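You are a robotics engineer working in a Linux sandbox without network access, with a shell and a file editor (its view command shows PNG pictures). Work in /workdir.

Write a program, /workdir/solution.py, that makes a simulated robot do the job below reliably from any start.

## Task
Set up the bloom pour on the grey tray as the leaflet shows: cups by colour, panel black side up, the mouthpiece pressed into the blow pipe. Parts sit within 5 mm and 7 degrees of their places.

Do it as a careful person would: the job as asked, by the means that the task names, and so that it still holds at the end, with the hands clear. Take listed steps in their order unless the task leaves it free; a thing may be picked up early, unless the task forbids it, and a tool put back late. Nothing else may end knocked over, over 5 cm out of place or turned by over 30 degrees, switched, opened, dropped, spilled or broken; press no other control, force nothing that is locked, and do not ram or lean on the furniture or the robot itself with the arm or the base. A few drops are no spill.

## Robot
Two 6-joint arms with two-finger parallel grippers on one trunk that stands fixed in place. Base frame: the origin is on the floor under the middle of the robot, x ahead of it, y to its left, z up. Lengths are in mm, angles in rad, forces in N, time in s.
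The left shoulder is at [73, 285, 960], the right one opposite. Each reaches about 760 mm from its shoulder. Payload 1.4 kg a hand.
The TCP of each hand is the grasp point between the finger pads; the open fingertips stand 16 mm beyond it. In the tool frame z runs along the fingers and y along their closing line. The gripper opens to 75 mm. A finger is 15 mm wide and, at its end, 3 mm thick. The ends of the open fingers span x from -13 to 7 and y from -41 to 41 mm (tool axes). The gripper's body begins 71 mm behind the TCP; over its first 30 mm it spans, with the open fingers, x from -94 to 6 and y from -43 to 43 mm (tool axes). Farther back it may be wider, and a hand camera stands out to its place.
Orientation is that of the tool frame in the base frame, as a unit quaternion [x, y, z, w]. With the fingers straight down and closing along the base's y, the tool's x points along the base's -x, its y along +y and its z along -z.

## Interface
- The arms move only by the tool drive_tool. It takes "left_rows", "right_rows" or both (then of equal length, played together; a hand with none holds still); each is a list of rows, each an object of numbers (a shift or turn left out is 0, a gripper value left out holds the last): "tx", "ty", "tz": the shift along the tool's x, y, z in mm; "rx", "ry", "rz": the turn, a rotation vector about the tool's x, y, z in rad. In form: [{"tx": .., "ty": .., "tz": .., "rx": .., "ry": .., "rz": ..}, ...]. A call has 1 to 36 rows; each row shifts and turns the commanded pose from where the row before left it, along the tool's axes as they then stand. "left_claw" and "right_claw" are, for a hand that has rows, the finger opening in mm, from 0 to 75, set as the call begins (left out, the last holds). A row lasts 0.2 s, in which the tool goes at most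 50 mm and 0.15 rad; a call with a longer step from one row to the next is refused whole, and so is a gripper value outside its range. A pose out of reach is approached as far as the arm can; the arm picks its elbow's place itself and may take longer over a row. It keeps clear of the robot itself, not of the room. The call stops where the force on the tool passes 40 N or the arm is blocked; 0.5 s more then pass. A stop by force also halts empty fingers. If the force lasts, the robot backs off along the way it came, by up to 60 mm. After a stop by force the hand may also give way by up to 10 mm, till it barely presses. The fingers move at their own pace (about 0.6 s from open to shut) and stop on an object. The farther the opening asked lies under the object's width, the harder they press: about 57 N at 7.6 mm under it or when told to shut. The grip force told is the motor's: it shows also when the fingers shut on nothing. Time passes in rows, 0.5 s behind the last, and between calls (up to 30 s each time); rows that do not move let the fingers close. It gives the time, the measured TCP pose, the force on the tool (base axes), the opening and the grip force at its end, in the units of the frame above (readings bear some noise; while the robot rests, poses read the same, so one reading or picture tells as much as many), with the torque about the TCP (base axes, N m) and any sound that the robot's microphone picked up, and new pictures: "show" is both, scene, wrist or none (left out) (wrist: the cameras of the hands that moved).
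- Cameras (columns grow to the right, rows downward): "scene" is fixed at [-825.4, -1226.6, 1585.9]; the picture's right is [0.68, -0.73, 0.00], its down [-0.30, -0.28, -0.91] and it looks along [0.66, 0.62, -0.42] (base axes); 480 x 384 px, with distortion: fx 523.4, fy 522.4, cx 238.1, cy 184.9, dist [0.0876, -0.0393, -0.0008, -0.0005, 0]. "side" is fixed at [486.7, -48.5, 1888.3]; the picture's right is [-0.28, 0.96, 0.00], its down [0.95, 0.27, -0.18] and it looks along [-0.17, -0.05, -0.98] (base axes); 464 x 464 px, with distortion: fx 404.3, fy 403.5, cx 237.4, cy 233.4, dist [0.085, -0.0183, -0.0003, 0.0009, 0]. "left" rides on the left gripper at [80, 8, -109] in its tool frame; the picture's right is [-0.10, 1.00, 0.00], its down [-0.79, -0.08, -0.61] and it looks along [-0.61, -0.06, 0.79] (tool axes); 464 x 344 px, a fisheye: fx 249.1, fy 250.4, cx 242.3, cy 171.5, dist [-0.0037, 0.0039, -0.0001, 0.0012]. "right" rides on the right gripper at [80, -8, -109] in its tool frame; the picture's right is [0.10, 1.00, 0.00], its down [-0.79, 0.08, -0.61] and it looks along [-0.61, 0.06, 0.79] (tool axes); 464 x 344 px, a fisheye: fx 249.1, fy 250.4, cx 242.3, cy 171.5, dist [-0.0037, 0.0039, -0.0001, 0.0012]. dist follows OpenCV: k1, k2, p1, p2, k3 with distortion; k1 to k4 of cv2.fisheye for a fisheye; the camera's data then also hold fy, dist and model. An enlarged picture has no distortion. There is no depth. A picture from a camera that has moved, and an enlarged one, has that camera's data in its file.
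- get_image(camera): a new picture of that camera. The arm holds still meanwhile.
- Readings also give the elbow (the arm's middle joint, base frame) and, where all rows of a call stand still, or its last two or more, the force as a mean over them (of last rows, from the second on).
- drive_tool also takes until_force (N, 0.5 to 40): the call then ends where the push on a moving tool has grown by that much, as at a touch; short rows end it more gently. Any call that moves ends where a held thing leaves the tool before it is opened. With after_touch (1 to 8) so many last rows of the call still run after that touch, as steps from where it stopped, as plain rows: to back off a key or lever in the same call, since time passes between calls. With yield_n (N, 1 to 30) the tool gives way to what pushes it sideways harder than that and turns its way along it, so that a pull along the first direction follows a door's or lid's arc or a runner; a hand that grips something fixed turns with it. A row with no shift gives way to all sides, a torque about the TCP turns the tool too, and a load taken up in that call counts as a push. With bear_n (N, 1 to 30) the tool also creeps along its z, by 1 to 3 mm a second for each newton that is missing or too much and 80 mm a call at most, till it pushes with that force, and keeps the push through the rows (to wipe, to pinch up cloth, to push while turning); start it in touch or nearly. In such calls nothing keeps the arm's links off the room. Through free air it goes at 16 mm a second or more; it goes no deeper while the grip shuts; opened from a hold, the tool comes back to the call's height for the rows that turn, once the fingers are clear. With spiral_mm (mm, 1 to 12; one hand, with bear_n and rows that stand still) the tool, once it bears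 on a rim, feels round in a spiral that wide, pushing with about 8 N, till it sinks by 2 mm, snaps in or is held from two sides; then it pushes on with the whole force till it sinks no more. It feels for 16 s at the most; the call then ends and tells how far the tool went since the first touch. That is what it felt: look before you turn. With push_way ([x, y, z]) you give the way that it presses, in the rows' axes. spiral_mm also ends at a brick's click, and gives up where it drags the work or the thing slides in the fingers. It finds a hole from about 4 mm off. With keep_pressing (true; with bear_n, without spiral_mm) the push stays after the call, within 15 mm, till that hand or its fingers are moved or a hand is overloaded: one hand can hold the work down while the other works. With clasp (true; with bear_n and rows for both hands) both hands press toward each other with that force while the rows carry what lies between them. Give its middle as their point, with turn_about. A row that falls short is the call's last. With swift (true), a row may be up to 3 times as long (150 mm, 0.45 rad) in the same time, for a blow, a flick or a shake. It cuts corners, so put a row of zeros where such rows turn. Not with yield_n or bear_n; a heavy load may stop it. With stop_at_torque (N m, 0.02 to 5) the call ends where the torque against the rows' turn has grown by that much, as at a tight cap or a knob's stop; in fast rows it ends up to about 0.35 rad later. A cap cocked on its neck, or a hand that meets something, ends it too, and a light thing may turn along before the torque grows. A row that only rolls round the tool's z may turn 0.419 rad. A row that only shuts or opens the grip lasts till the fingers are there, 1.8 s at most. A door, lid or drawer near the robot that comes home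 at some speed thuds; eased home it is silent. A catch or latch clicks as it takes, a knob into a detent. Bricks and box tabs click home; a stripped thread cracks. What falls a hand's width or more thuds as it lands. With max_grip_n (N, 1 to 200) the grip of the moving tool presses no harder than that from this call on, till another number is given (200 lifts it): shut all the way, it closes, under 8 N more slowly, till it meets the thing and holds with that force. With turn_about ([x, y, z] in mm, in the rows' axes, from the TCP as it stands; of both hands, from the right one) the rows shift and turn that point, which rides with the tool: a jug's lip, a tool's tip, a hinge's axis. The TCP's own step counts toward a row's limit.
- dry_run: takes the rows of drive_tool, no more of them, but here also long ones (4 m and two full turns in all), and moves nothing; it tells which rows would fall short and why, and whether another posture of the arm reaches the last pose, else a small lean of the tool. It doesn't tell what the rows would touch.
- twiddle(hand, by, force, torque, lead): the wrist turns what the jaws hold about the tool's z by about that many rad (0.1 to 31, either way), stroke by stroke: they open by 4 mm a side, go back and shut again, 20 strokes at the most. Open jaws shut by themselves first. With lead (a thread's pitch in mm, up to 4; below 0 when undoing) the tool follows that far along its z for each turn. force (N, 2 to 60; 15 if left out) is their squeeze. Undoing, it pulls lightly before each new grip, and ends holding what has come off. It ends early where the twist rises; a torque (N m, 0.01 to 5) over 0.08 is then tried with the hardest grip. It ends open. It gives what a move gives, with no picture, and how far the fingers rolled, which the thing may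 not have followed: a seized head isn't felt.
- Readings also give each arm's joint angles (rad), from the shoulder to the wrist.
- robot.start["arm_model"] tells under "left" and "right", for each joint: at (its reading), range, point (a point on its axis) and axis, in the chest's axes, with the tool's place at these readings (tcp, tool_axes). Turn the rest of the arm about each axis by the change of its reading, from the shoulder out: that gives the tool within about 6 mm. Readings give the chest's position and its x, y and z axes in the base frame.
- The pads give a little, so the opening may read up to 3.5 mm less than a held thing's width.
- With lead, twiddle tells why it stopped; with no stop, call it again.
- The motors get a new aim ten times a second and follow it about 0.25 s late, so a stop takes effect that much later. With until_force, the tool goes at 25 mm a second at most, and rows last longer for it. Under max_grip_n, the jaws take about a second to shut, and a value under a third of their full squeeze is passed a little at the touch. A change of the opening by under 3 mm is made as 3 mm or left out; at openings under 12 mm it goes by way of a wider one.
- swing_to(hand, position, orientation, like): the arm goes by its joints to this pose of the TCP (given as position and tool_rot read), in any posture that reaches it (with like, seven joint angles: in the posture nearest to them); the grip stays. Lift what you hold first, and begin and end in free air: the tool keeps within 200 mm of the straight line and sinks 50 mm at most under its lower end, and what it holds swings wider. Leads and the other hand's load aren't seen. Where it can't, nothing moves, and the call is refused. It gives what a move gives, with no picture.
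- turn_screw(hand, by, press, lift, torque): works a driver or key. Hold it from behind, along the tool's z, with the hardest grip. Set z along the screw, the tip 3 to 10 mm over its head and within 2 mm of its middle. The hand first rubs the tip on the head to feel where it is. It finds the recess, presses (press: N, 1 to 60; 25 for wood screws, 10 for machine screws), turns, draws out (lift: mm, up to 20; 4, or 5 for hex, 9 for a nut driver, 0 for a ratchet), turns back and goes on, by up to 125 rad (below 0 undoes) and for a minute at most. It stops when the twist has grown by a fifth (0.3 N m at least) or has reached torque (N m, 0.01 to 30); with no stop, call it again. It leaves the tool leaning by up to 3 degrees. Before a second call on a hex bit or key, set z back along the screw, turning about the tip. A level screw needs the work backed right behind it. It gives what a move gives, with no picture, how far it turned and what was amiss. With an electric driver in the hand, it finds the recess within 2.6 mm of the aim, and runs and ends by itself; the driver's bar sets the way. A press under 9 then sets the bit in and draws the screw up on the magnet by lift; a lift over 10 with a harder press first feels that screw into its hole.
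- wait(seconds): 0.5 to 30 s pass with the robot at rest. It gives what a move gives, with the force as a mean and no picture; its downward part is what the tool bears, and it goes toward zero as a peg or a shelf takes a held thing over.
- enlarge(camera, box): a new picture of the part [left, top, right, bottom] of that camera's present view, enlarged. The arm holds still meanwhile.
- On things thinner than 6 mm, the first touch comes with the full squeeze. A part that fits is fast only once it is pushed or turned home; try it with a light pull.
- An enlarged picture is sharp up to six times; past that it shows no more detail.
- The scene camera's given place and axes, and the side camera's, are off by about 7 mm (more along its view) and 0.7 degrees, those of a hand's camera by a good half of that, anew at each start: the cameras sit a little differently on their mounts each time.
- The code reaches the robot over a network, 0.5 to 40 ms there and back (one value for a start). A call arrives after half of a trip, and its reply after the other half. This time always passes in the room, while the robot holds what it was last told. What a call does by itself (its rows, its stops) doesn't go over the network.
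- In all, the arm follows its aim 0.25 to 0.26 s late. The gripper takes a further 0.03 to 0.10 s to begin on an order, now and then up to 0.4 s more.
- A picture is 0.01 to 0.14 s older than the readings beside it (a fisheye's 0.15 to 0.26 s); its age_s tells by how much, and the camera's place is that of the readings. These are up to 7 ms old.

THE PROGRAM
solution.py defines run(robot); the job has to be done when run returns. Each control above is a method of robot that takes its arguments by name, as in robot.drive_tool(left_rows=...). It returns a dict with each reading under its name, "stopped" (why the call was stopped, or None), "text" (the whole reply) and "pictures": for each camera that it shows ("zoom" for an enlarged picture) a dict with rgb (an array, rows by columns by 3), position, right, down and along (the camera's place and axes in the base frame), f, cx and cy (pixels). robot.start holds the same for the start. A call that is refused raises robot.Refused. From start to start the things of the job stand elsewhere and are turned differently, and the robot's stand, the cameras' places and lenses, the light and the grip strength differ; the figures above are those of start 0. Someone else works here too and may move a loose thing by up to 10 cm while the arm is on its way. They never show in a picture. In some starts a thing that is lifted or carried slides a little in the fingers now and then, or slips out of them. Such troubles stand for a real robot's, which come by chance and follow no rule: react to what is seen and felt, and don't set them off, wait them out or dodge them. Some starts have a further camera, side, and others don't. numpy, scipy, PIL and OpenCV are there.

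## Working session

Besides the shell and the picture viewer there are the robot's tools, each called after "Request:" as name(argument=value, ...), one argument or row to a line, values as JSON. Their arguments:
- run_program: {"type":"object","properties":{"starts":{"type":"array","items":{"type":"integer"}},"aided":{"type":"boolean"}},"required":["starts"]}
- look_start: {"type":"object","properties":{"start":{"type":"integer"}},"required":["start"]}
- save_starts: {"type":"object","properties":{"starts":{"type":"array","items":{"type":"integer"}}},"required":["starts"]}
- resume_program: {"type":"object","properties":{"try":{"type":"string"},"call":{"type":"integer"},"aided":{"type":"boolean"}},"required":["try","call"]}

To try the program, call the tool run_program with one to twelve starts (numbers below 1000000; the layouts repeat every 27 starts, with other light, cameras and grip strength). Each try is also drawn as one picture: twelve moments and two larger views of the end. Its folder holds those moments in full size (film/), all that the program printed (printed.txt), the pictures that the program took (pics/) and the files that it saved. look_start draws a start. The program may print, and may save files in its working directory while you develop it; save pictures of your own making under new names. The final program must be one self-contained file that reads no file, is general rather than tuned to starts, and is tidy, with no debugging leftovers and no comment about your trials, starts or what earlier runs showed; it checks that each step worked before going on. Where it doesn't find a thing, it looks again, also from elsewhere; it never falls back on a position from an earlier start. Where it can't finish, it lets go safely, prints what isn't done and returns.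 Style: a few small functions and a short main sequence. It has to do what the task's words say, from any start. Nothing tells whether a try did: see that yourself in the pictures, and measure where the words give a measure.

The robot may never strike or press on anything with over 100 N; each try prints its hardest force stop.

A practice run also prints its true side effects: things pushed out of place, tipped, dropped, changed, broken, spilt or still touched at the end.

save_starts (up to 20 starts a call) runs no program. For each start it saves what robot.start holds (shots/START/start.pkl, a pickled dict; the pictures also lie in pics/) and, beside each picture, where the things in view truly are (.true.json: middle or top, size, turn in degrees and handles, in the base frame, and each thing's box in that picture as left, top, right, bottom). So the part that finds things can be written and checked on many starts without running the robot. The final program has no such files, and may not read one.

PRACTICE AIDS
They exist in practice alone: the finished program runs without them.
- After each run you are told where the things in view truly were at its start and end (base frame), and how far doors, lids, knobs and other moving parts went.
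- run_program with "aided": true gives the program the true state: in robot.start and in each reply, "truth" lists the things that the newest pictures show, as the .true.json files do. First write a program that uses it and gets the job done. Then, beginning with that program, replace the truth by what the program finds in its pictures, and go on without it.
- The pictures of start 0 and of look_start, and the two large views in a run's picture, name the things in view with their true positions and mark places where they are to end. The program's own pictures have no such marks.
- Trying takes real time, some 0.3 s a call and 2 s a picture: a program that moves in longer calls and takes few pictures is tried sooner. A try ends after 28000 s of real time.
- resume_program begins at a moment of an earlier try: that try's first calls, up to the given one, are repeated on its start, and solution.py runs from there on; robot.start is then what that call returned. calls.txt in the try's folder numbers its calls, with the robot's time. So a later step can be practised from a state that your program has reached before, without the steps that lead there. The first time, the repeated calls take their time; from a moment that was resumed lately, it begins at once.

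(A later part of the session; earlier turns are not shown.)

```bash
cd /workdir && ls && wc -l src/*.py && cat src/a_geometry.py src/b_shapes.py
```

```text
an1.py
an2.py
an3.py
an4.py
an5.py
an6.py
an7.py
an8.py
an9.py
ba.pkl
ba.py
ba2.py
build.py
dt.py
dt2.py
dt3.py
dt4.py
ed.py
edge0.py
exp_base.py
fg.py
fg2.py
fg3.py
kin.py
lay.py
lf.py
lg.sh
lib.py
mont.py
ob.py
ob2.py
ob3.py
off.py
pics
pl.py
pl2.py
pl3.py
pl4.py
pl5.py
pl6.py
poses.pkl
pr.py
rim.py
rs.py
runs
sh.py
sh2.py
shots
solution.py
src
start0
v
vis0.py
x
  145 src/a_geometry.py
  254 src/b_shapes.py
  188 src/c_vision.py
  207 src/d_hand.py
  251 src/e_bench.py
  264 src/f_find.py
  104 src/g_plan.py
  147 src/h_work.py
   12 src/i_main.py
 1572 total
"""Sets up the bloom pour on the grey tray, in the order of the leaflet.

All places are in the tray's frame: origin on the board under the tray's middle, x towards
the row of rings, z up; lengths in mm. The hands' cameras find the tray and the parts by
fitting their outlines to the pictures, and every picture also corrects the arm's model.
"""
import itertools
from dataclasses import dataclass

import cv2
import numpy as np
from scipy.optimize import linear_sum_assignment
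from scipy.sparse.csgraph import dijkstra
from scipy.spatial import ConvexHull
from scipy.spatial.transform import Rotation


class Trouble(Exception):
    """A step did not work out."""


class NoWay(Trouble):
    """An arm cannot get there."""


class Lost(Exception):
    """A part is out of the robot's power."""


# ---------------------------------------------------------------- poses and the arm's joints

X, Y, Z = np.eye(3)
JOINT_LOW = np.array([-2.5, -1.536, 0.035, -1.536, -1.535, -2.059])
JOINT_HIGH = np.array([2.5, 2.059, 3.054, 1.536, 1.535, 2.059])
SHOULDER, UPPER_ARM, FOREARM, WRIST, HAND = 20.0, 264.0, (-60.0, 0.0, 245.0), 74.0, (44.0, 0.0, 166.3)
UNSTRETCHED = np.zeros(2)


def shift(offset):
    offset = np.asarray(offset, float)
    pose = np.broadcast_to(np.eye(4), offset.shape[:-1] + (4, 4)).copy()
    pose[..., :3, 3] = offset
    return pose


def turn(axis, angle):
    """A turn about the x, y or z axis (0, 1, 2)."""
    pose = shift(np.zeros(np.shape(angle) + (3,)))
    i, j = (axis + 1) % 3, (axis + 2) % 3
    pose[..., i, i] = pose[..., j, j] = np.cos(angle)
    pose[..., j, i], pose[..., i, j] = np.sin(angle), -np.sin(angle)
    return pose


def moved_by(step):
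    """The pose of a shift followed by a rotation vector."""
    step = np.asarray(step, float)
    pose = shift(step[..., :3])
    turns = Rotation.from_rotvec(step[..., 3:].reshape(-1, 3)).as_matrix()
    pose[..., :3, :3] = turns.reshape(step.shape[:-1] + (3, 3))
    return pose


def step_between(a, b):
    """The shift and rotation vector that lead from pose a to pose b, in a's axes."""
    pose = inverse(a) @ b
    turns = Rotation.from_matrix(pose[..., :3, :3].reshape(-1, 3, 3)).as_rotvec()
    return np.concatenate([pose[..., :3, 3], turns.reshape(pose.shape[:-2] + (3,))], -1)


def inverse(pose):
    return np.linalg.inv(pose)


def carry(pose, points):
    return np.asarray(points, float) @ np.swapaxes(pose[..., :3, :3], -1, -2) + pose[..., None, :3, 3]


def between(a, b, shares):
    """Poses along the straight way from a to b."""
    return a @ moved_by(np.multiply.outer(shares, step_between(a, b)))


def raised(pose, height):
    return shift(height * Z) @ pose


def unit(v):
    return v / (np.linalg.norm(v, axis=-1, keepdims=True) + 1e-12)


def heading(pose):
    return np.arctan2(pose[1, 0], pose[0, 0])


def lean(pose):
    return np.arccos(np.clip(pose[2, 2], -1, 1))


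def upright(pose):
    return shift(pose[:3, 3]) @ turn(2, heading(pose))


def pointing(yaw, pitch):
    """Fingers down, then pitched away from the hand's camera, then yawed."""
    return turn(2, yaw) @ turn(1, np.pi - np.asarray(pitch))


def link_frames(q, stretch=UNSTRETCHED):
    """Forearm, wrist link and tool in the arm's own frame; `stretch` lengthens the two long links."""
    upper = turn(2, q[..., 0]) @ shift(SHOULDER * X) @ turn(1, q[..., 1])
    fore = upper @ shift((UPPER_ARM + stretch[..., :1]) * Z) @ turn(1, q[..., 2])
    wrist = fore @ shift(FOREARM + stretch[..., 1:] * Z) @ turn(1, q[..., 3])
    tool = wrist @ shift(WRIST * Z) @ turn(0, q[..., 4]) @ turn(2, q[..., 5]) @ shift(HAND)
    return fore, wrist, tool


def forward(q, stretch=UNSTRETCHED):
    return link_frames(q, stretch)[-1]


def backward(tool, stretch=UNSTRETCHED):
    """The joint angles for a tool pose in the arm's own frame; out of reach, the arm is straight."""
    centre = (tool @ shift(-np.array(HAND)))[..., :3, 3]
    swing = np.arctan2(centre[..., 1], centre[..., 0])
    flat = turn(2, -swing) @ tool
    pitch = np.arctan2(flat[..., 0, 2], flat[..., 2, 2]) % (2 * np.pi)
    side = -np.arcsin(np.clip(flat[..., 1, 2], -1, 1))
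    out = np.hypot(centre[..., 0], centre[..., 1]) - SHOULDER - WRIST * np.sin(pitch)
    up = centre[..., 2] - WRIST * np.cos(pitch)
    upper, length = UPPER_ARM + stretch[0], FOREARM[2] + stretch[1]
    fore = np.hypot(FOREARM[0], length)
    bend = np.arccos(np.clip((out ** 2 + up ** 2 - upper ** 2 - fore ** 2) / (2 * upper * fore), -1, 1))
    shoulder = np.arctan2(out, up) - np.arctan2(fore * np.sin(bend), upper + fore * np.cos(bend))
    elbow = bend + np.arctan2(-FOREARM[0], length)
    rest = turn(0, -side) @ turn(1, -pitch) @ flat
    roll = np.arctan2(rest[..., 1, 0], rest[..., 0, 0])
    return np.stack([swing, shoulder, elbow, pitch - shoulder - elbow, side, roll], -1)


def joint_room(q):
    """How far (rad) the joints are from their limits and from a straight elbow."""
    return np.minimum(np.minimum(q - JOINT_LOW, JOINT_HIGH - q).min(-1), (q[..., 2] - 0.42) / 2)


# ---------------------------------------------------------------- shapes of the tray, the parts and the hand

POINT, ALONG, OUTWARD, TONE = (slice(k, k + 3) for k in (0, 3, 6, 9))

# A tone weighs the step in red, green and blue from the outside of an edge to its inside.
LIGHT, DARK, ANY = np.full(3, 1 / 3), np.full(3, -1 / 3), np.zeros(3)
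TEAL, GREY, BLACK = (-1.0, 0.2, 0.2), (-0.6, 0.0, 0.8), (-0.8, -0.2, 0.3)
PAINTS = {"yellow": (0.4, 0.4, -0.8), "pink": (0.65, -0.95, 0.0), "purple": (0.0, -0.95, 0.65),
          "white": LIGHT, "black": DARK}


def edge_rows(points, along, outward, tone):
    return np.concatenate([np.broadcast_to(part, np.shape(points)) for part in (points, along, outward, tone)], -1)


def placed(edges, pose):
    turned = [edges[:, part] @ np.swapaxes(pose[..., :3, :3], -1, -2) for part in (ALONG, OUTWARD)]
    return edge_rows(carry(pose, edges[:, POINT]), *turned, edges[:, TONE])


def spokes(count):
    angles = np.arange(count) * 2 * np.pi / count
    return np.stack([np.cos(angles), np.sin(angles), 0 * angles], 1)


def box(low, high):
    return np.array(list(itertools.product(*zip(low, high))), float)


def lathe(*profile):
    """The corners of a turned body; the profile lists (radius, height)."""
    count = 24 if max(radius for radius, _ in profile) < 16 else 48
    return np.vstack([radius * spokes(count) + height * Z for radius, height in profile])


class Solid:
    """A convex body, given by its corners and the planes of its faces."""

    def __init__(self, corners, planes=None):
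        self.corners = corners
        self.planes = np.unique(ConvexHull(corners).equations.round(4), axis=0) if planes is None else planes
        self.low, self.high = corners.min(0), corners.max(0)
        self.ball = np.r_[self.low + self.high, np.linalg.norm(self.high - self.low)] / 2

    def at(self, pose):
        return Solid(carry(pose, self.corners), self.planes @ inverse(pose))

    def distance(self, points):
        return (points @ self.planes[:, :3].T + self.planes[:, 3]).max(-1)


class Shape:
    """Convex solids, and the edges that a camera sees of them, each with its expected tone."""

    def __init__(self):
        self.solids, self.parts = [], []

    def outline(self, eye):
        return np.vstack([np.zeros((0, 12))] + [part(eye) for part in self.parts])

    def at(self, pose):
        return [solid.at(pose) for solid in self.solids]

    def add(self, shape, pose=np.eye(4)):
        self.solids.extend(shape.at(pose))
        self.parts.append(lambda eye: placed(shape.outline(inverse(pose)[:3] @ np.r_[eye, 1]), pose))
        return self

    def body(self, corners, tone=None):
        """A solid, and with a tone also its silhouette."""
        self.solids.append(Solid(corners))
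        if tone is None:
            return self
        hull, edges, faces = ConvexHull(corners), [], []
        for (one, k), other in np.ndenumerate(hull.neighbors):
            normals = hull.equations[[one, other], :3]
            if one < other and normals[0] @ normals[1] < 0.99999:
                start, end = corners[np.delete(hull.simplices[one], k)]
                count = int(np.linalg.norm(end - start) / 3) + 1
                points = start + (np.arange(count)[:, None] + 0.5) / count * (end - start)
                edges.append(edge_rows(points, unit(end - start), unit(normals.sum(0)), tone))
                faces += [hull.equations[[one, other]]] * count
        edges, faces = np.vstack(edges), np.array(faces)
        self.parts.append(lambda eye: edges[(faces @ np.r_[eye, 1]).prod(1) < 0])
        return self

    def line(self, start, end, outward, tone, step=2.5):
        start, end = np.array(start, float), np.array(end, float)
        count = int(np.linalg.norm(end - start) / step) + 2
        edges = edge_rows(start + np.linspace(0.08, 0.92, count)[:, None] * (end - start), unit(end - start), outward, tone)
        self.parts.append(lambda eye: edges)
        return self

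    def circle(self, radius, z, tone, hole=False, keep=None):
        """`keep(eye, points, spokes)` picks the arcs that show from the eye."""
        out = spokes(int(np.clip(2.2 * radius, 24, 64)))
        points = radius * out + z * Z
        edges = edge_rows(points, np.cross(Z, out), -out if hole else out, tone)
        self.parts.append(lambda eye: edges if keep is None else edges[keep(eye, points, out)])
        return self

    def band(self, radius, z, tone):
        """The upper edge of a coloured band round a wall."""
        out = spokes(48)
        edges = edge_rows(radius * out + z * Z, np.cross(Z, out), Z, tone)
        self.parts.append(lambda eye: edges[(unit(eye - edges[:, POINT]) * out).sum(1) > 0.25])
        return self

    def face(self, shape, z):
        """Edges on a level face, which tell nothing when it is seen edge-on."""
        self.parts.append(lambda eye: shape.outline(eye)[:None if unit(eye - z * Z)[2] > 0.15 else 0])
        return self


def near_side(eye, points, out):
    return ((eye - points) * out).sum(1) > 0


def far_side(eye, points, out):
    return ~near_side(eye, points, out)


def seen_through(radius, z):
    def keep(eye, points, _):
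        crossing = points + (eye - points) * ((z - points[:, 2:]) / (eye[2] - points[:, 2:]))
        return np.linalg.norm(crossing[:, :2], axis=1) < radius
    return keep


def ring(outer, bore, top, tone):
    shape = Shape().circle(outer, top, tone, keep=far_side).circle(outer, FLOOR, tone, keep=near_side)
    shape.circle(bore, top, tone, True, seen_through(bore, FLOOR))
    return shape.circle(bore, FLOOR, tone, True, seen_through(bore, top))


FLOOR, RIM = 5.0, 12.0
RINGS = {paint: (112.0, 63.0 * k, FLOOR) for k, paint in enumerate(PAINTS, -2)}
BOTTLE_RING, SOCKET, PANEL_PLACE = (35.0, 128.0, FLOOR), (35.0, -132.0, FLOOR), (-50.0, 0.0, FLOOR + 61)
DISCS = [(6.0, 0.0, FLOOR), (-82.0, -54.0, FLOOR), (-82.0, 54.0, FLOOR)]


def tray_shape():
    """The marks on the tray, and as a second shape its raised parts, which the hand keeps off."""
    marks, raised_parts = Shape(), Shape()
    holders = [(at, 27.8, 22.1, 20.0, PAINTS[paint]) for paint, at in RINGS.items()]
    for (x, y, _), outer, bore, top, tone in holders + [(BOTTLE_RING, 20.8, 15.0, 21.5, TEAL)]:
        marks.add(ring(outer, bore, top, tone), shift((x, y, 0)))
        raised_parts.add(Shape().body(lathe((outer, 0), (outer, top))), shift((x, y, 0)))
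    socket = Shape().body(lathe((15, 0), (15, 39.7))).circle(15, 39.7, LIGHT, keep=far_side)
    socket.circle(7.6, 37.5, LIGHT, True)
    for shape in (marks, raised_parts):
        shape.add(socket, shift(SOCKET))
    for at in DISCS:
        marks.add(Shape().circle(30.4, 9.4, LIGHT), shift(at))
        raised_parts.add(Shape().body(lathe((35, 0), (31, 9.4))), shift(at))
    for out in (1, -1):
        x, y = 150.4 * out, 165.4 * out
        marks.line((x, -y, RIM), (x, y, RIM), out * X, GREY, 12).line((-x, y, RIM), (x, y, RIM), out * Y, GREY, 12)
        raised_parts.body(box((x, -y, 0), (x - 8 * out, y, RIM))).body(box((-x, y, 0), (x, y - 8 * out, RIM)))
    return marks, raised_parts


def cup_shape(paint=None, slot=False):
    """A lidded cup; its slot runs along y."""
    shape = Shape().body(lathe((19.0, 0.4), (24.5, 46)), ANY).body(lathe((25.3, 46), (25.3, 50)))
    shape.circle(25.3, 50, LIGHT if paint is None else ANY, keep=far_side)
    top = Shape().circle(25.3, 50, LIGHT, keep=near_side) if paint is None else Shape()
    if paint not in (None, "white"):
        top.circle(18.9, 50, PAINTS[paint])
        shape.band(23.3, 36, PAINTS[paint])
    return shape.face(top.add(slot_shape()) if slot else top, 50)


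def slot_shape():
    shape = Shape()
    for sign in (-1, 1):
        shape.line((2.9 * sign, -12, 50), (2.9 * sign, 12, 50), sign * X, ANY, 1.2)
        shape.line((-2.9, 12 * sign, 50), (2.9, 12 * sign, 50), sign * Y, ANY)
    return shape


def bottle_shape():
    shape = Shape().body(lathe((14, 0), (14, 52), (8, 59.5)), ANY).body(lathe((8, 59.5), (8, 72), (3, 84)), LIGHT)
    return shape.circle(14, 52, TEAL, keep=far_side)


def pot_shape():
    shape = Shape().body(lathe((47.4, 0), (47.4, 2)), LIGHT).body(lathe((42.3, 2), (42.3, 7), (39.6, 11)))
    shape.body(lathe((39.6, 11), (34, 45.5)), DARK).body(lathe((34, 45.5), (32.3, 53.5)), LIGHT)
    return shape.body(lathe((29.5, 53.5), (28.3, 61))).circle(28.5, 60.5, LIGHT, keep=far_side)


def panel_shape():
    return Shape().body(np.vstack([spokes(120) * (75, 110, 1) + z * Z for z in (1, 5)]), BLACK)


def stick_shape():
    """A flat stick, wide along x."""
    end = 9 * spokes(16)[:9, [0, 2, 1]]
    rim = np.vstack([9 * Z - end, 121 * Z + end])
    return Shape().body(np.vstack([rim - Y, rim + Y]), ANY)


def pipe_shape():
    shape = Shape().body(lathe((5.5, 0), (10.2, 130)), ANY).body(lathe((11.5, 130), (11.5, 146)), ANY)
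    return shape.circle(11.5, 146, LIGHT).circle(6.4, 143.5, LIGHT, True)


def mouthpiece_shape():
    return Shape().body(lathe((5.8, 0), (5.8, 86)), ANY).circle(5.8, 86, LIGHT).circle(4.2, 86, LIGHT, True)


FINGER_HEIGHTS, FINGER_THICKNESS = (-60, -50, -11, 16), (24, 23.7, 7.4, 2.6)


def finger_back(z):
    return -7 - 0.673 * (16 - z)


def gripper_shape(gap):
    """The gripper as its own camera sees it, in the tool's frame."""
    shape = Shape().body(box((-94, -45, -101), (8, 45, -55)))
    for sign in (-1, 1):
        def point(x, depth, z):
            return x, sign * (gap / 2 + 0.3 + depth), z
        for part in (slice(0, 3), slice(2, 4)):
            levels = zip(FINGER_HEIGHTS[part], FINGER_THICKNESS[part])
            shape.body(np.array([point(x, depth, z) for z, thick in levels for x in (7, finger_back(z)) for depth in (0, thick)]))
        shape.line(point(7, 2.6, 16), point(7, 7.4, -11), sign * Y, DARK).line(point(7, 7.4, -11), point(7, 23.7, -50), sign * Y, DARK)
        shape.line(point(-7, 0, 16), point(finger_back(-40), 0, -40), -X, DARK)
        shape.line(point(7, 0, 16), point(7, 2, 16), Z, DARK, 1.0)
    return shape


def gripper_balls(gap):
    """Balls (x, y, z, radius) that fill the gripper, its camera and its motor, in the tool's frame."""
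    balls = []
    for z in (14.7, 10, 5, 0, -5, -11, -18, -26, -35, -44, -52):
        radius = np.interp(z, FINGER_HEIGHTS, FINGER_THICKNESS) / 2
        count = int((7 - finger_back(z)) / max(6, 1.6 * radius)) + 1
        balls += [(x, sign * (gap / 2 + radius), z, radius)
                  for x in np.linspace(7 - radius, finger_back(z) + radius, count) for sign in (-1, 1)]
    balls += [(x, y, z, 13) for x in (-83, -63, -44, -24, -4) for y in (-32, -11, 11, 32) for z in (-70, -88)]
    balls += [(-44, 0, z, 30) for z in (-110, -130, -150, -170)]
    balls += [(x, 0, -118, 12) for x in (0, 20, 40, 60)] + [(88, y, -118, 17) for y in (-8, 8)]
    return np.array(balls)


def arm_balls():
    """Balls that fill the forearm and the wrist link, each in its own frame."""
    forearm = [(-60, 0, z, 34) for z in range(45, 246, 40)]
    return np.array(forearm, float), np.array([(0, 0, 37, 30), (0, 0, 74, 32), (-48, 0, 74, 36), (-66, 0, 74, 36)], float)
```

```bash
cd /workdir && cat src/c_vision.py src/d_hand.py
```

```text
# ---------------------------------------------------------------- fitting outlines to pictures

FINE, WIDE = (3.0, 2.0, 1.2, 0.8, 0.5, 0.4), (8.0, 6.0, 4.0, 3.0, 2.0, 1.2, 0.8, 0.5)


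class View:
    """A picture, its lens, the camera's pose, and in the camera's frame the robot's parts that screen it."""

    def __init__(self, picture, pose, screens=()):
        self.screens = screens
        self.rgb = picture["rgb"]
        self.images = {}
        self.focal = np.array([picture["f"], picture.get("fy", picture["f"])])
        self.middle = np.array([picture["cx"], picture["cy"]])
        self.fisheye = picture["dist"] if picture.get("model") == "fisheye" else None
        self.size = np.array(self.rgb.shape[1::-1])
        self.pose = pose

    def pixels(self, points):
        local = (points - self.pose[:3, 3]) @ self.pose[:3, :3]
        if self.fisheye is None:
            scale = 1 / np.maximum(local[..., 2], 1e-3)
        else:
            radius = np.hypot(local[..., 0], local[..., 1]) + 1e-9
            angle = np.arctan2(radius, local[..., 2])
            scale = angle * np.polyval([*self.fisheye[::-1], 1], angle ** 2) / radius
        return local[..., :2] * scale[..., None] * self.focal + self.middle

    def scale(self, points):
        """Pixels for each mm at these points."""
        return self.focal[0] / np.median(np.linalg.norm(points - self.pose[:3, 3], axis=1))

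    def holds(self, pixels, border=3):
        return ((pixels > border) & (pixels < self.size - 1 - border)).all(-1)

    def shows(self, points, border=3):
        screened = hidden(carry(inverse(self.pose), points), np.zeros(3), self.screens, 1.0)
        return self.holds(self.pixels(points), border) & ~screened

    def colours(self, pixels, blur=1.15):
        if blur not in self.images:
            self.images[blur] = cv2.GaussianBlur(self.rgb.astype(np.float32), (0, 0), 0.6 * blur)
        grid = np.clip(pixels, -9, 2000).astype(np.float32).reshape(-1, pixels.shape[-2], 2)
        parts = [cv2.remap(self.images[blur], grid[k:k + 30000], None, cv2.INTER_LINEAR, borderMode=cv2.BORDER_REPLICATE)
                 for k in range(0, len(grid), 30000)]
        return np.concatenate(parts).reshape(pixels.shape[:-1] + (3,))

    def trace(self, edges):
        """Pixels of edge points and the directions across the edges, pointing out of the thing."""
        points = edges[..., POINT]
        pixels = self.pixels(points)
        along = unit(self.pixels(points + 0.1 * edges[..., ALONG]) - pixels)
        across = along[..., ::-1] * (1, -1)
        outward = self.pixels(points + 0.1 * edges[..., OUTWARD]) - pixels
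        return pixels, across * np.where((across * outward).sum(-1, keepdims=True) < 0, -1, 1)

    def find_edges(self, edges, spread):
        """For each edge point: the offset (px) of the likeliest edge in the picture, and whether there is one."""
        pixels, across = self.trace(edges)
        reach = int(2.5 * spread) + 2
        offsets = np.arange(-reach, reach + 0.1, 0.5)
        line = pixels[:, None] + offsets[:, None] * across[:, None]
        beside = across[:, None, ::-1] * (1, -1)
        profile = sum(self.colours(line + k * beside) for k in (-1, 0, 1)) / 3
        step = contrast(profile[:, :-2] - profile[:, 2:], edges[:, None, TONE])
        low, mid, high = step[:, :-2], step[:, 1:-1], step[:, 2:]
        merit = np.where((mid >= low) & (mid > high) & (mid > FAINTEST_EDGE), mid, 0) ** 0.5
        merit = merit * np.exp(-0.5 * (offsets[2:-2] / spread) ** 2)
        best = (np.arange(len(edges)), merit.argmax(1))
        fine = 0.25 * (low - high)[best] / np.minimum((low - 2 * mid + high)[best], -1e-6)
        found = merit[best] > 0
        return np.where(found, offsets[2:-2][best[1]] + fine, 0), found, across


FAINTEST_EDGE = 2.0


def contrast(difference, tone):
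    """A colour step in the expected sense, or its plain size where no sense is expected."""
    return np.where(tone.any(-1), (difference * tone).sum(-1), np.linalg.norm(difference, axis=-1) / 1.7)


def hidden(points, eye, solids, margin):
    """Which points have one of the solids between them and the eye."""
    blocked = np.zeros(len(points), bool)
    balls = np.array([solid.ball for solid in solids]).reshape(-1, 4) - (*eye, -2)
    passing = (balls[:, :3] ** 2).sum(1) - (unit(points - eye) @ balls[:, :3].T) ** 2 < balls[:, 3] ** 2
    for solid, near in zip(solids, passing.T):
        if near.any():
            start = points[near] @ solid.planes[:, :3].T + solid.planes[:, 3] - margin
            slope = solid.planes @ np.r_[eye, 1] - margin - start
            cut = -start / np.where(np.abs(slope) < 1e-9, 1e-9, slope)
            enter, leave = np.where(slope < 0, cut, 0).max(1), np.where(slope >= 0, cut, 1).min(1)
            blocked[near] |= np.maximum(enter, 0) < leave
    return blocked


def visible_edges(view, shape, pose, others):
    """The shape's edges that this view should show, in the shape's own frame."""
    eye = (inverse(pose) @ view.pose)[:3, 3]
    edges = shape.outline(eye)
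    edges = edges[view.shows(carry(pose, edges[:, POINT]))]
    edges = edges[~hidden(edges[:, POINT], eye, shape.solids, -0.4)]
    return edges[~hidden(carry(pose, edges[:, POINT]), view.pose[:3, 3], others, 0.8)]


class Fit:
    """Moves a shape from a guessed pose until its outline lies on the edges in the views.

    `doubt` is the covariance of the guess in the shape's frame; `others` are solids that may hide it.
    The result holds the pose, the share of the outline that was seen, and what the edges tell.
    """

    def __init__(self, views, shape, guess, doubt, others=(), spreads=FINE, start=np.zeros(6)):
        self.pose, self.step = guess @ moved_by(start), start
        prior = np.linalg.inv(doubt)
        for count, spread in enumerate(spreads):
            if count % 2 == 0:
                outlines = [visible_edges(view, shape, self.pose, others) for view in views]
            rows = [self.measure(view, edges, guess, spread) for view, edges in zip(views, outlines) if len(edges)]
            if not rows:
                self.expected = self.seen = self.share = 0
                return
            slopes, offsets, found, widths = (np.concatenate(part) for part in zip(*rows))
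            offsets = offsets + slopes @ self.step
            for _ in range(4):
                trust = found / (1 + ((offsets - slopes @ self.step) / widths) ** 2) ** 2
                weighted = slopes.T * trust / (1 + 3 * widths ** 2)
                self.weight, self.pull = weighted @ slopes, weighted @ offsets
                self.step = np.linalg.solve(self.weight + prior, self.pull)
            self.pose = guess @ moved_by(self.step)
        self.expected, self.seen = len(trust), int((trust > 0.25).sum())
        self.share = self.seen / self.expected

    @property
    def good(self):
        return self.seen > 20 and self.share > 0.5

    def measure(self, view, edges, guess, spread):
        points = carry(self.pose, edges[:, POINT])
        width = max(1.0, spread * view.scale(points))
        offsets, found, across = view.find_edges(placed(edges, self.pose), width)
        nudged = guess @ moved_by(self.step + 1e-4 * np.eye(6))
        slopes = ((view.pixels(carry(nudged, edges[:, POINT])) - view.pixels(points)) * across).sum(-1).T / 1e-4
        return slopes, offsets, found, np.full(len(edges), 0.7 * width)


def doubt(shifts, turns):
    """A covariance from standard deviations in mm and degrees."""
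    return np.diag(np.r_[np.broadcast_to(shifts, 3), np.radians(np.broadcast_to(turns, 3))] ** 2)


def match_scores(view, edges, blur, offsets=np.zeros((1, 3))):
    """How well placed edges match the picture, summed over each set of edges or for each offset; `blur` in px."""
    across = blur * view.trace(edges)[1]
    pixels = view.pixels(edges[..., POINT] + offsets[:, None])
    step, drift = (contrast(view.colours(pixels - way, blur) - view.colours(pixels + way, blur), edges[..., TONE])
                   for way in (across, across[..., ::-1] * (1, -1)))
    return ((step - np.abs(drift)) / (np.hypot(step, drift) + 8) * view.holds(pixels)).sum(-1)


def pose_scores(views, shape, pose, steps, others, grain):
    """How well the shape matches at each step from the pose, judged with a blur of `grain` mm."""
    scores = np.zeros(len(steps))
    for view in views:
        edges = visible_edges(view, shape, pose, others)
        if len(edges):
            sparse = edges[::len(edges) // 90 + 1]
            blur = max(1.2, round(grain * view.scale(carry(pose, sparse[:, POINT]))))
            scores += match_scores(view, placed(sparse, pose @ moved_by(steps)), blur) * len(edges) / len(sparse)
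    return scores


def best_fit(views, shape, guess, spread, others):
    """A fit near the guess or, where that is poor, from the best of many poses farther off."""
    fit = Fit(views, shape, guess, spread, others)
    if fit.share < 0.7 and fit.expected > 20:
        steps = np.random.default_rng(0).multivariate_normal(np.zeros(6), 6 * spread, 2500)
        for start in steps[np.argsort(-pose_scores(views, shape, guess, steps, others, 2.5))[:3]]:
            fit = max(fit, Fit(views, shape, guess, 6 * spread, others, start=start), key=lambda each: each.seen * each.share)
    return fit


def grid_offsets(half_x, half_y, step):
    x, y = np.meshgrid(np.arange(-half_x, half_x + 0.1, step), np.arange(-half_y, half_y + 0.1, step))
    return np.stack([x.ravel(), y.ravel(), 0 * x.ravel()], 1)


# ---------------------------------------------------------------- one arm with its gripper and camera

TRAY_GUESS = (390.0, 70.0, 729.0)
BACKLASH = np.array([3.0, 1.0, 1.0, 1.5, 2.5, 2.7]) / 1000
FRICTION_LEAD = np.array([8.5, 22.0, 16.0, 11.0, 14.0, 13.0]) / 1000
RUN_UP = 0.012
ROW_KEYS = ("tx", "ty", "tz", "rx", "ry", "rz")

# What the arm's model may be off by: joint zeros, the shoulder's place and tilt, the gripper's seat,
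# the lengths of the long links, and a small part of the joint angles that changes with every move.
ZEROS, PLACE, TILT, FLANGE, STRETCH, PLAY = (slice(*span) for span in itertools.pairwise((0, 6, 9, 11, 17, 19, 25)))
MODEL_DOUBT = np.r_[0.08, 0.03, 0.03, 0.045, 0.035, 0.035, 120, 160, 20, 0.008, 0.008,
                    2, 2, 3, 0.006, 0.006, 0.006, 3, 3, np.full(6, 0.002)]


class Hand:
    """Moves the tool to true poses in the tray's frame, and learns the arm's errors from pictures."""

    def __init__(self, robot, side):
        self.robot, self.side = robot, side
        self.sign = 1 if side == "left" else -1
        self.shoulder = np.add(robot.start["chest position"], (60, 300 * self.sign, 0))
        self.errors, self.covariance = np.zeros(len(MODEL_DOUBT)), np.diag(MODEL_DOUBT ** 2)
        self.leads = np.array([-FRICTION_LEAD, FRICTION_LEAD])
        self.reply = robot.start
        self.aim = self.angles = self.motor_angles()
        picture = robot.start["pictures"][side]
        camera = shift(picture["position"] - self.shoulder)
        camera[:3, :3] = Rotation.from_matrix(np.c_[picture["right"], picture["down"], picture["along"]]).as_matrix()
        self.mount = inverse(forward(self.angles)) @ camera
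        self.lens = View(picture, camera, gripper_shape(75).at(inverse(self.mount)))
        self.held, self.hold = None, None

    def motor_angles(self):
        angles = np.delete(self.reply[f"{self.side}_joint angles"], 2) - (0, 0, 0, 0, np.pi / 2, 0)
        return angles * (-self.sign, 1, 1, 1, -self.sign, -self.sign)

    @property
    def gap(self):
        return self.reply[f"{self.side}_finger_gap"]

    def root(self, errors):
        tilt = errors[..., TILT]
        return shift(self.shoulder - TRAY_GUESS + errors[..., PLACE]) @ turn(0, tilt[..., 0]) @ turn(1, tilt[..., 1])

    def pose_for(self, errors):
        flange = forward(self.angles + errors[..., ZEROS] + errors[..., PLAY], errors[..., STRETCH])
        return self.root(errors) @ flange @ moved_by(errors[..., FLANGE])

    @property
    def pose(self):
        return self.pose_for(self.errors)

    @property
    def camera(self):
        return self.pose @ self.mount

    def angles_for(self, poses):
        errors = self.errors
        flange = inverse(self.root(errors)) @ poses @ inverse(moved_by(errors[FLANGE]))
        return backward(flange, errors[STRETCH]) - errors[ZEROS] - errors[PLAY]

    def own(self, position, yaw, pitch):
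        """A tool pose given from the shoulder, with y and yaw (degrees) counted away from the other arm."""
        mirrored = np.multiply(position, (1, self.sign, 1))
        return self.root(self.errors) @ shift(mirrored) @ pointing(*np.radians([yaw * self.sign, pitch]))

    @property
    def rest(self):
        return self.own((220, 0, 60), 0, 25)

    def balls(self, angles, gap, as_read=False):
        """Centres and radii of balls that fill the lower arm and the gripper; `as_read`: in the robot's own frame."""
        root = shift(self.shoulder) if as_read else self.root(self.errors)
        links = link_frames(angles if as_read else angles + self.errors[ZEROS])
        groups = [*arm_balls(), gripper_balls(gap)]
        centres = np.concatenate([carry(root @ link, group[:, :3]) for link, group in zip(links, groups)], -2)
        return centres, np.vstack(groups)[:, 3]

    # -- moving

    def drive(self, path, rests=3, **options):
        """Runs through joint angles, each joint's aim leading it by what its friction takes.

        Returns why the robot stopped early, if it did.
        """
        lead, aims = self.aim - self.angles, []
        for before, angles in itertools.pairwise([self.angles, *path]):
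            lead = np.clip(lead + 8 * (angles - before), *self.leads)
            aims.append(angles + lead)
        return self.play(aims + aims[-1:] * rests, **options)

    def play(self, aims, **options):
        """Sends joint aims as rows, split where a row would be too long."""
        for _ in range(3):
            steps = step_between(forward(np.array([self.aim, *aims[:-1]])), forward(np.array(aims)))
            counts = np.ceil(np.linalg.norm(steps.reshape(-1, 2, 3), axis=2) / (48, 0.14)).max(1).clip(1).astype(int)
            aims = np.vstack([np.linspace(a, b, n + 1)[1:] for a, b, n in zip([self.aim, *aims], aims, counts)])
        for first in range(0, len(aims), 36):
            part = np.vstack([self.aim, aims[first:first + 36]])
            rows = [dict(zip(ROW_KEYS, step.tolist())) for step in step_between(forward(part[:-1]), forward(part[1:]))]
            self.reply = self.robot.drive_tool(**{f"{self.side}_rows": rows}, **options)
            self.follow_readings(part)
            if self.reply["stopped"]:
                self.aim = self.motor_angles()
                return self.reply["stopped"]
        return None

    def follow_readings(self, aims):
        """Takes in the new joint readings; a link trails its motor by the backlash."""
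        motors, before = self.motor_angles(), self.angles
        trailing = before
        for aim in aims:
            trailing = np.clip(trailing, aim - self.leads[1], aim - self.leads[0])
        way = np.sign(aims[-1] - trailing) * (np.abs(aims - aims[-1]).max(0) > 3 * FRICTION_LEAD)
        self.angles = np.clip(np.where(way, motors - way * BACKLASH, before), motors - BACKLASH, motors + BACKLASH)
        self.aim = aims[-1]
        kept = np.exp(-np.abs(self.angles - before).sum() / 0.4 - 0.1)
        scale = np.ones(len(self.errors))
        scale[PLAY] = kept
        self.errors, self.covariance = self.errors * scale, self.covariance * np.outer(scale, scale)
        self.covariance += np.diag((1 - scale ** 2) * MODEL_DOUBT ** 2)

    def move(self, *waypoints, pace=30.0, **options):
        """Goes along straight lines, `pace` mm a row."""
        poses = []
        for a, b in itertools.pairwise([self.pose, *waypoints]):
            step = step_between(a, b)
            count = int(max(np.linalg.norm(step[:3]), 280 * np.linalg.norm(step[3:])) / pace) + 1
            poses.extend(between(a, b, np.arange(1, count + 1) / count))
        path = self.angles_for(np.array(poses))
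        if joint_room(path).min() < min(-0.02, joint_room(self.angles) - 0.02):
            raise NoWay(f"the {self.side} arm cannot reach")
        return self.drive(np.clip(path, JOINT_LOW + FRICTION_LEAD, JOINT_HIGH - FRICTION_LEAD), **options)

    def settle(self, away, goal, tolerance, point=np.zeros(3)):
        """Comes in from `away` until a point of the tool's frame ends near enough to where the goal puts it.

        Every joint arrives from a definite side, so that what it falls short tells its friction.
        """
        for _ in range(5):
            end = self.angles_for(goal)
            run_up = end - self.angles_for(away)
            way = np.where(run_up < 0, -1, 1)
            start = end - way * np.maximum(np.abs(run_up), RUN_UP)
            count = int(np.linalg.norm(step_between(away, goal)[:3]) / 12) + 2
            if self.drive([start, *np.linspace(start, end, count + 1)]):
                return False
            self.leads[(way + 1) // 2, np.arange(6)] += np.clip(0.7 * (end - self.angles), -0.008, 0.008)
            self.leads = np.clip(self.leads, np.outer((-2, 0), FRICTION_LEAD), np.outer((0, 2), FRICTION_LEAD))
            miss = (carry(self.pose, [point]) - carry(goal, [point]))[0]
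            if np.linalg.norm(miss * (1, 1, 0.4)) < tolerance:
                return True
        return np.linalg.norm(miss) < 3 * tolerance

    def grip(self, opening, force=200):
        return self.play([self.aim] * 2, max_grip_n=force, **{f"{self.side}_claw": float(opening)})

    # -- seeing

    def picture(self, around=None):
        """The camera's view; with points given, an enlargement of the part that shows them."""
        gripper = gripper_shape(self.gap).at(inverse(self.mount))
        if around is None:
            return View(self.robot.get_image(camera=self.side)["pictures"][self.side], self.camera, gripper)
        self.lens.pose = self.camera
        pixels = self.lens.pixels(np.asarray(around))
        half = np.clip(np.ptp(pixels, axis=0).max() / 2 + 8, 39, 170)
        middle = np.clip((pixels.min(0) + pixels.max(0)) / 2, half, self.lens.size - half - 1)
        box = [int(round(edge)) for edge in (*(middle - half), *(middle + half))]
        return View(self.robot.enlarge(camera=self.side, box=box)["pictures"]["zoom"], self.camera, gripper)

    def find_fingers(self):
        """Measures where the camera sits on the gripper."""
        for around in (None, box((-15, -30, -10), (7, 30, 16))):
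            view = self.picture(None if around is None else carry(self.pose, around))
            view.pose, view.screens = np.eye(4), ()
            fingers = Shape().add(gripper_shape(self.gap), inverse(self.mount))
            fit = Fit([view], fingers, np.eye(4), doubt(3, 0.3), (), (4, 4, 3, 2, 1.5, 1, 0.7, 0.5) if around is None else FINE[2:])
            self.mount = self.mount @ inverse(fit.pose)

    def sensitivity(self):
        """How the tray would seem to move for each error of the model."""
        nudged = self.pose_for(self.errors + 1e-5 * np.eye(len(self.errors)))
        return step_between(np.eye(4), self.pose @ inverse(nudged)).T / 1e-5

    def learn(self, weight, pull, noise):
        """A Kalman update from what a fit tells about the tray's seeming pose."""
        slopes = self.sensitivity()
        gain = self.covariance @ slopes.T @ np.linalg.inv(np.eye(6) + weight @ (slopes @ self.covariance @ slopes.T + noise))
        self.errors = self.errors + gain @ pull
        self.covariance = self.covariance - gain @ weight @ slopes @ self.covariance
        self.covariance = (self.covariance + self.covariance.T) / 2

    def calibrate(self, views, landmarks, others, noise):
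        """Corrects the model by landmarks in views just taken; `noise` is the doubt about their places."""
        slopes = self.sensitivity()
        for view in views:
            view.pose = self.camera
        fit = best_fit(views, landmarks, np.eye(4), slopes @ self.covariance @ slopes.T + noise, others)
        if fit.good:
            self.learn(fit.weight, fit.pull, noise + np.outer(fit.step, fit.step) * 0.01)
        return fit


FIT_NOISE = doubt(0.15, 0.04)
```

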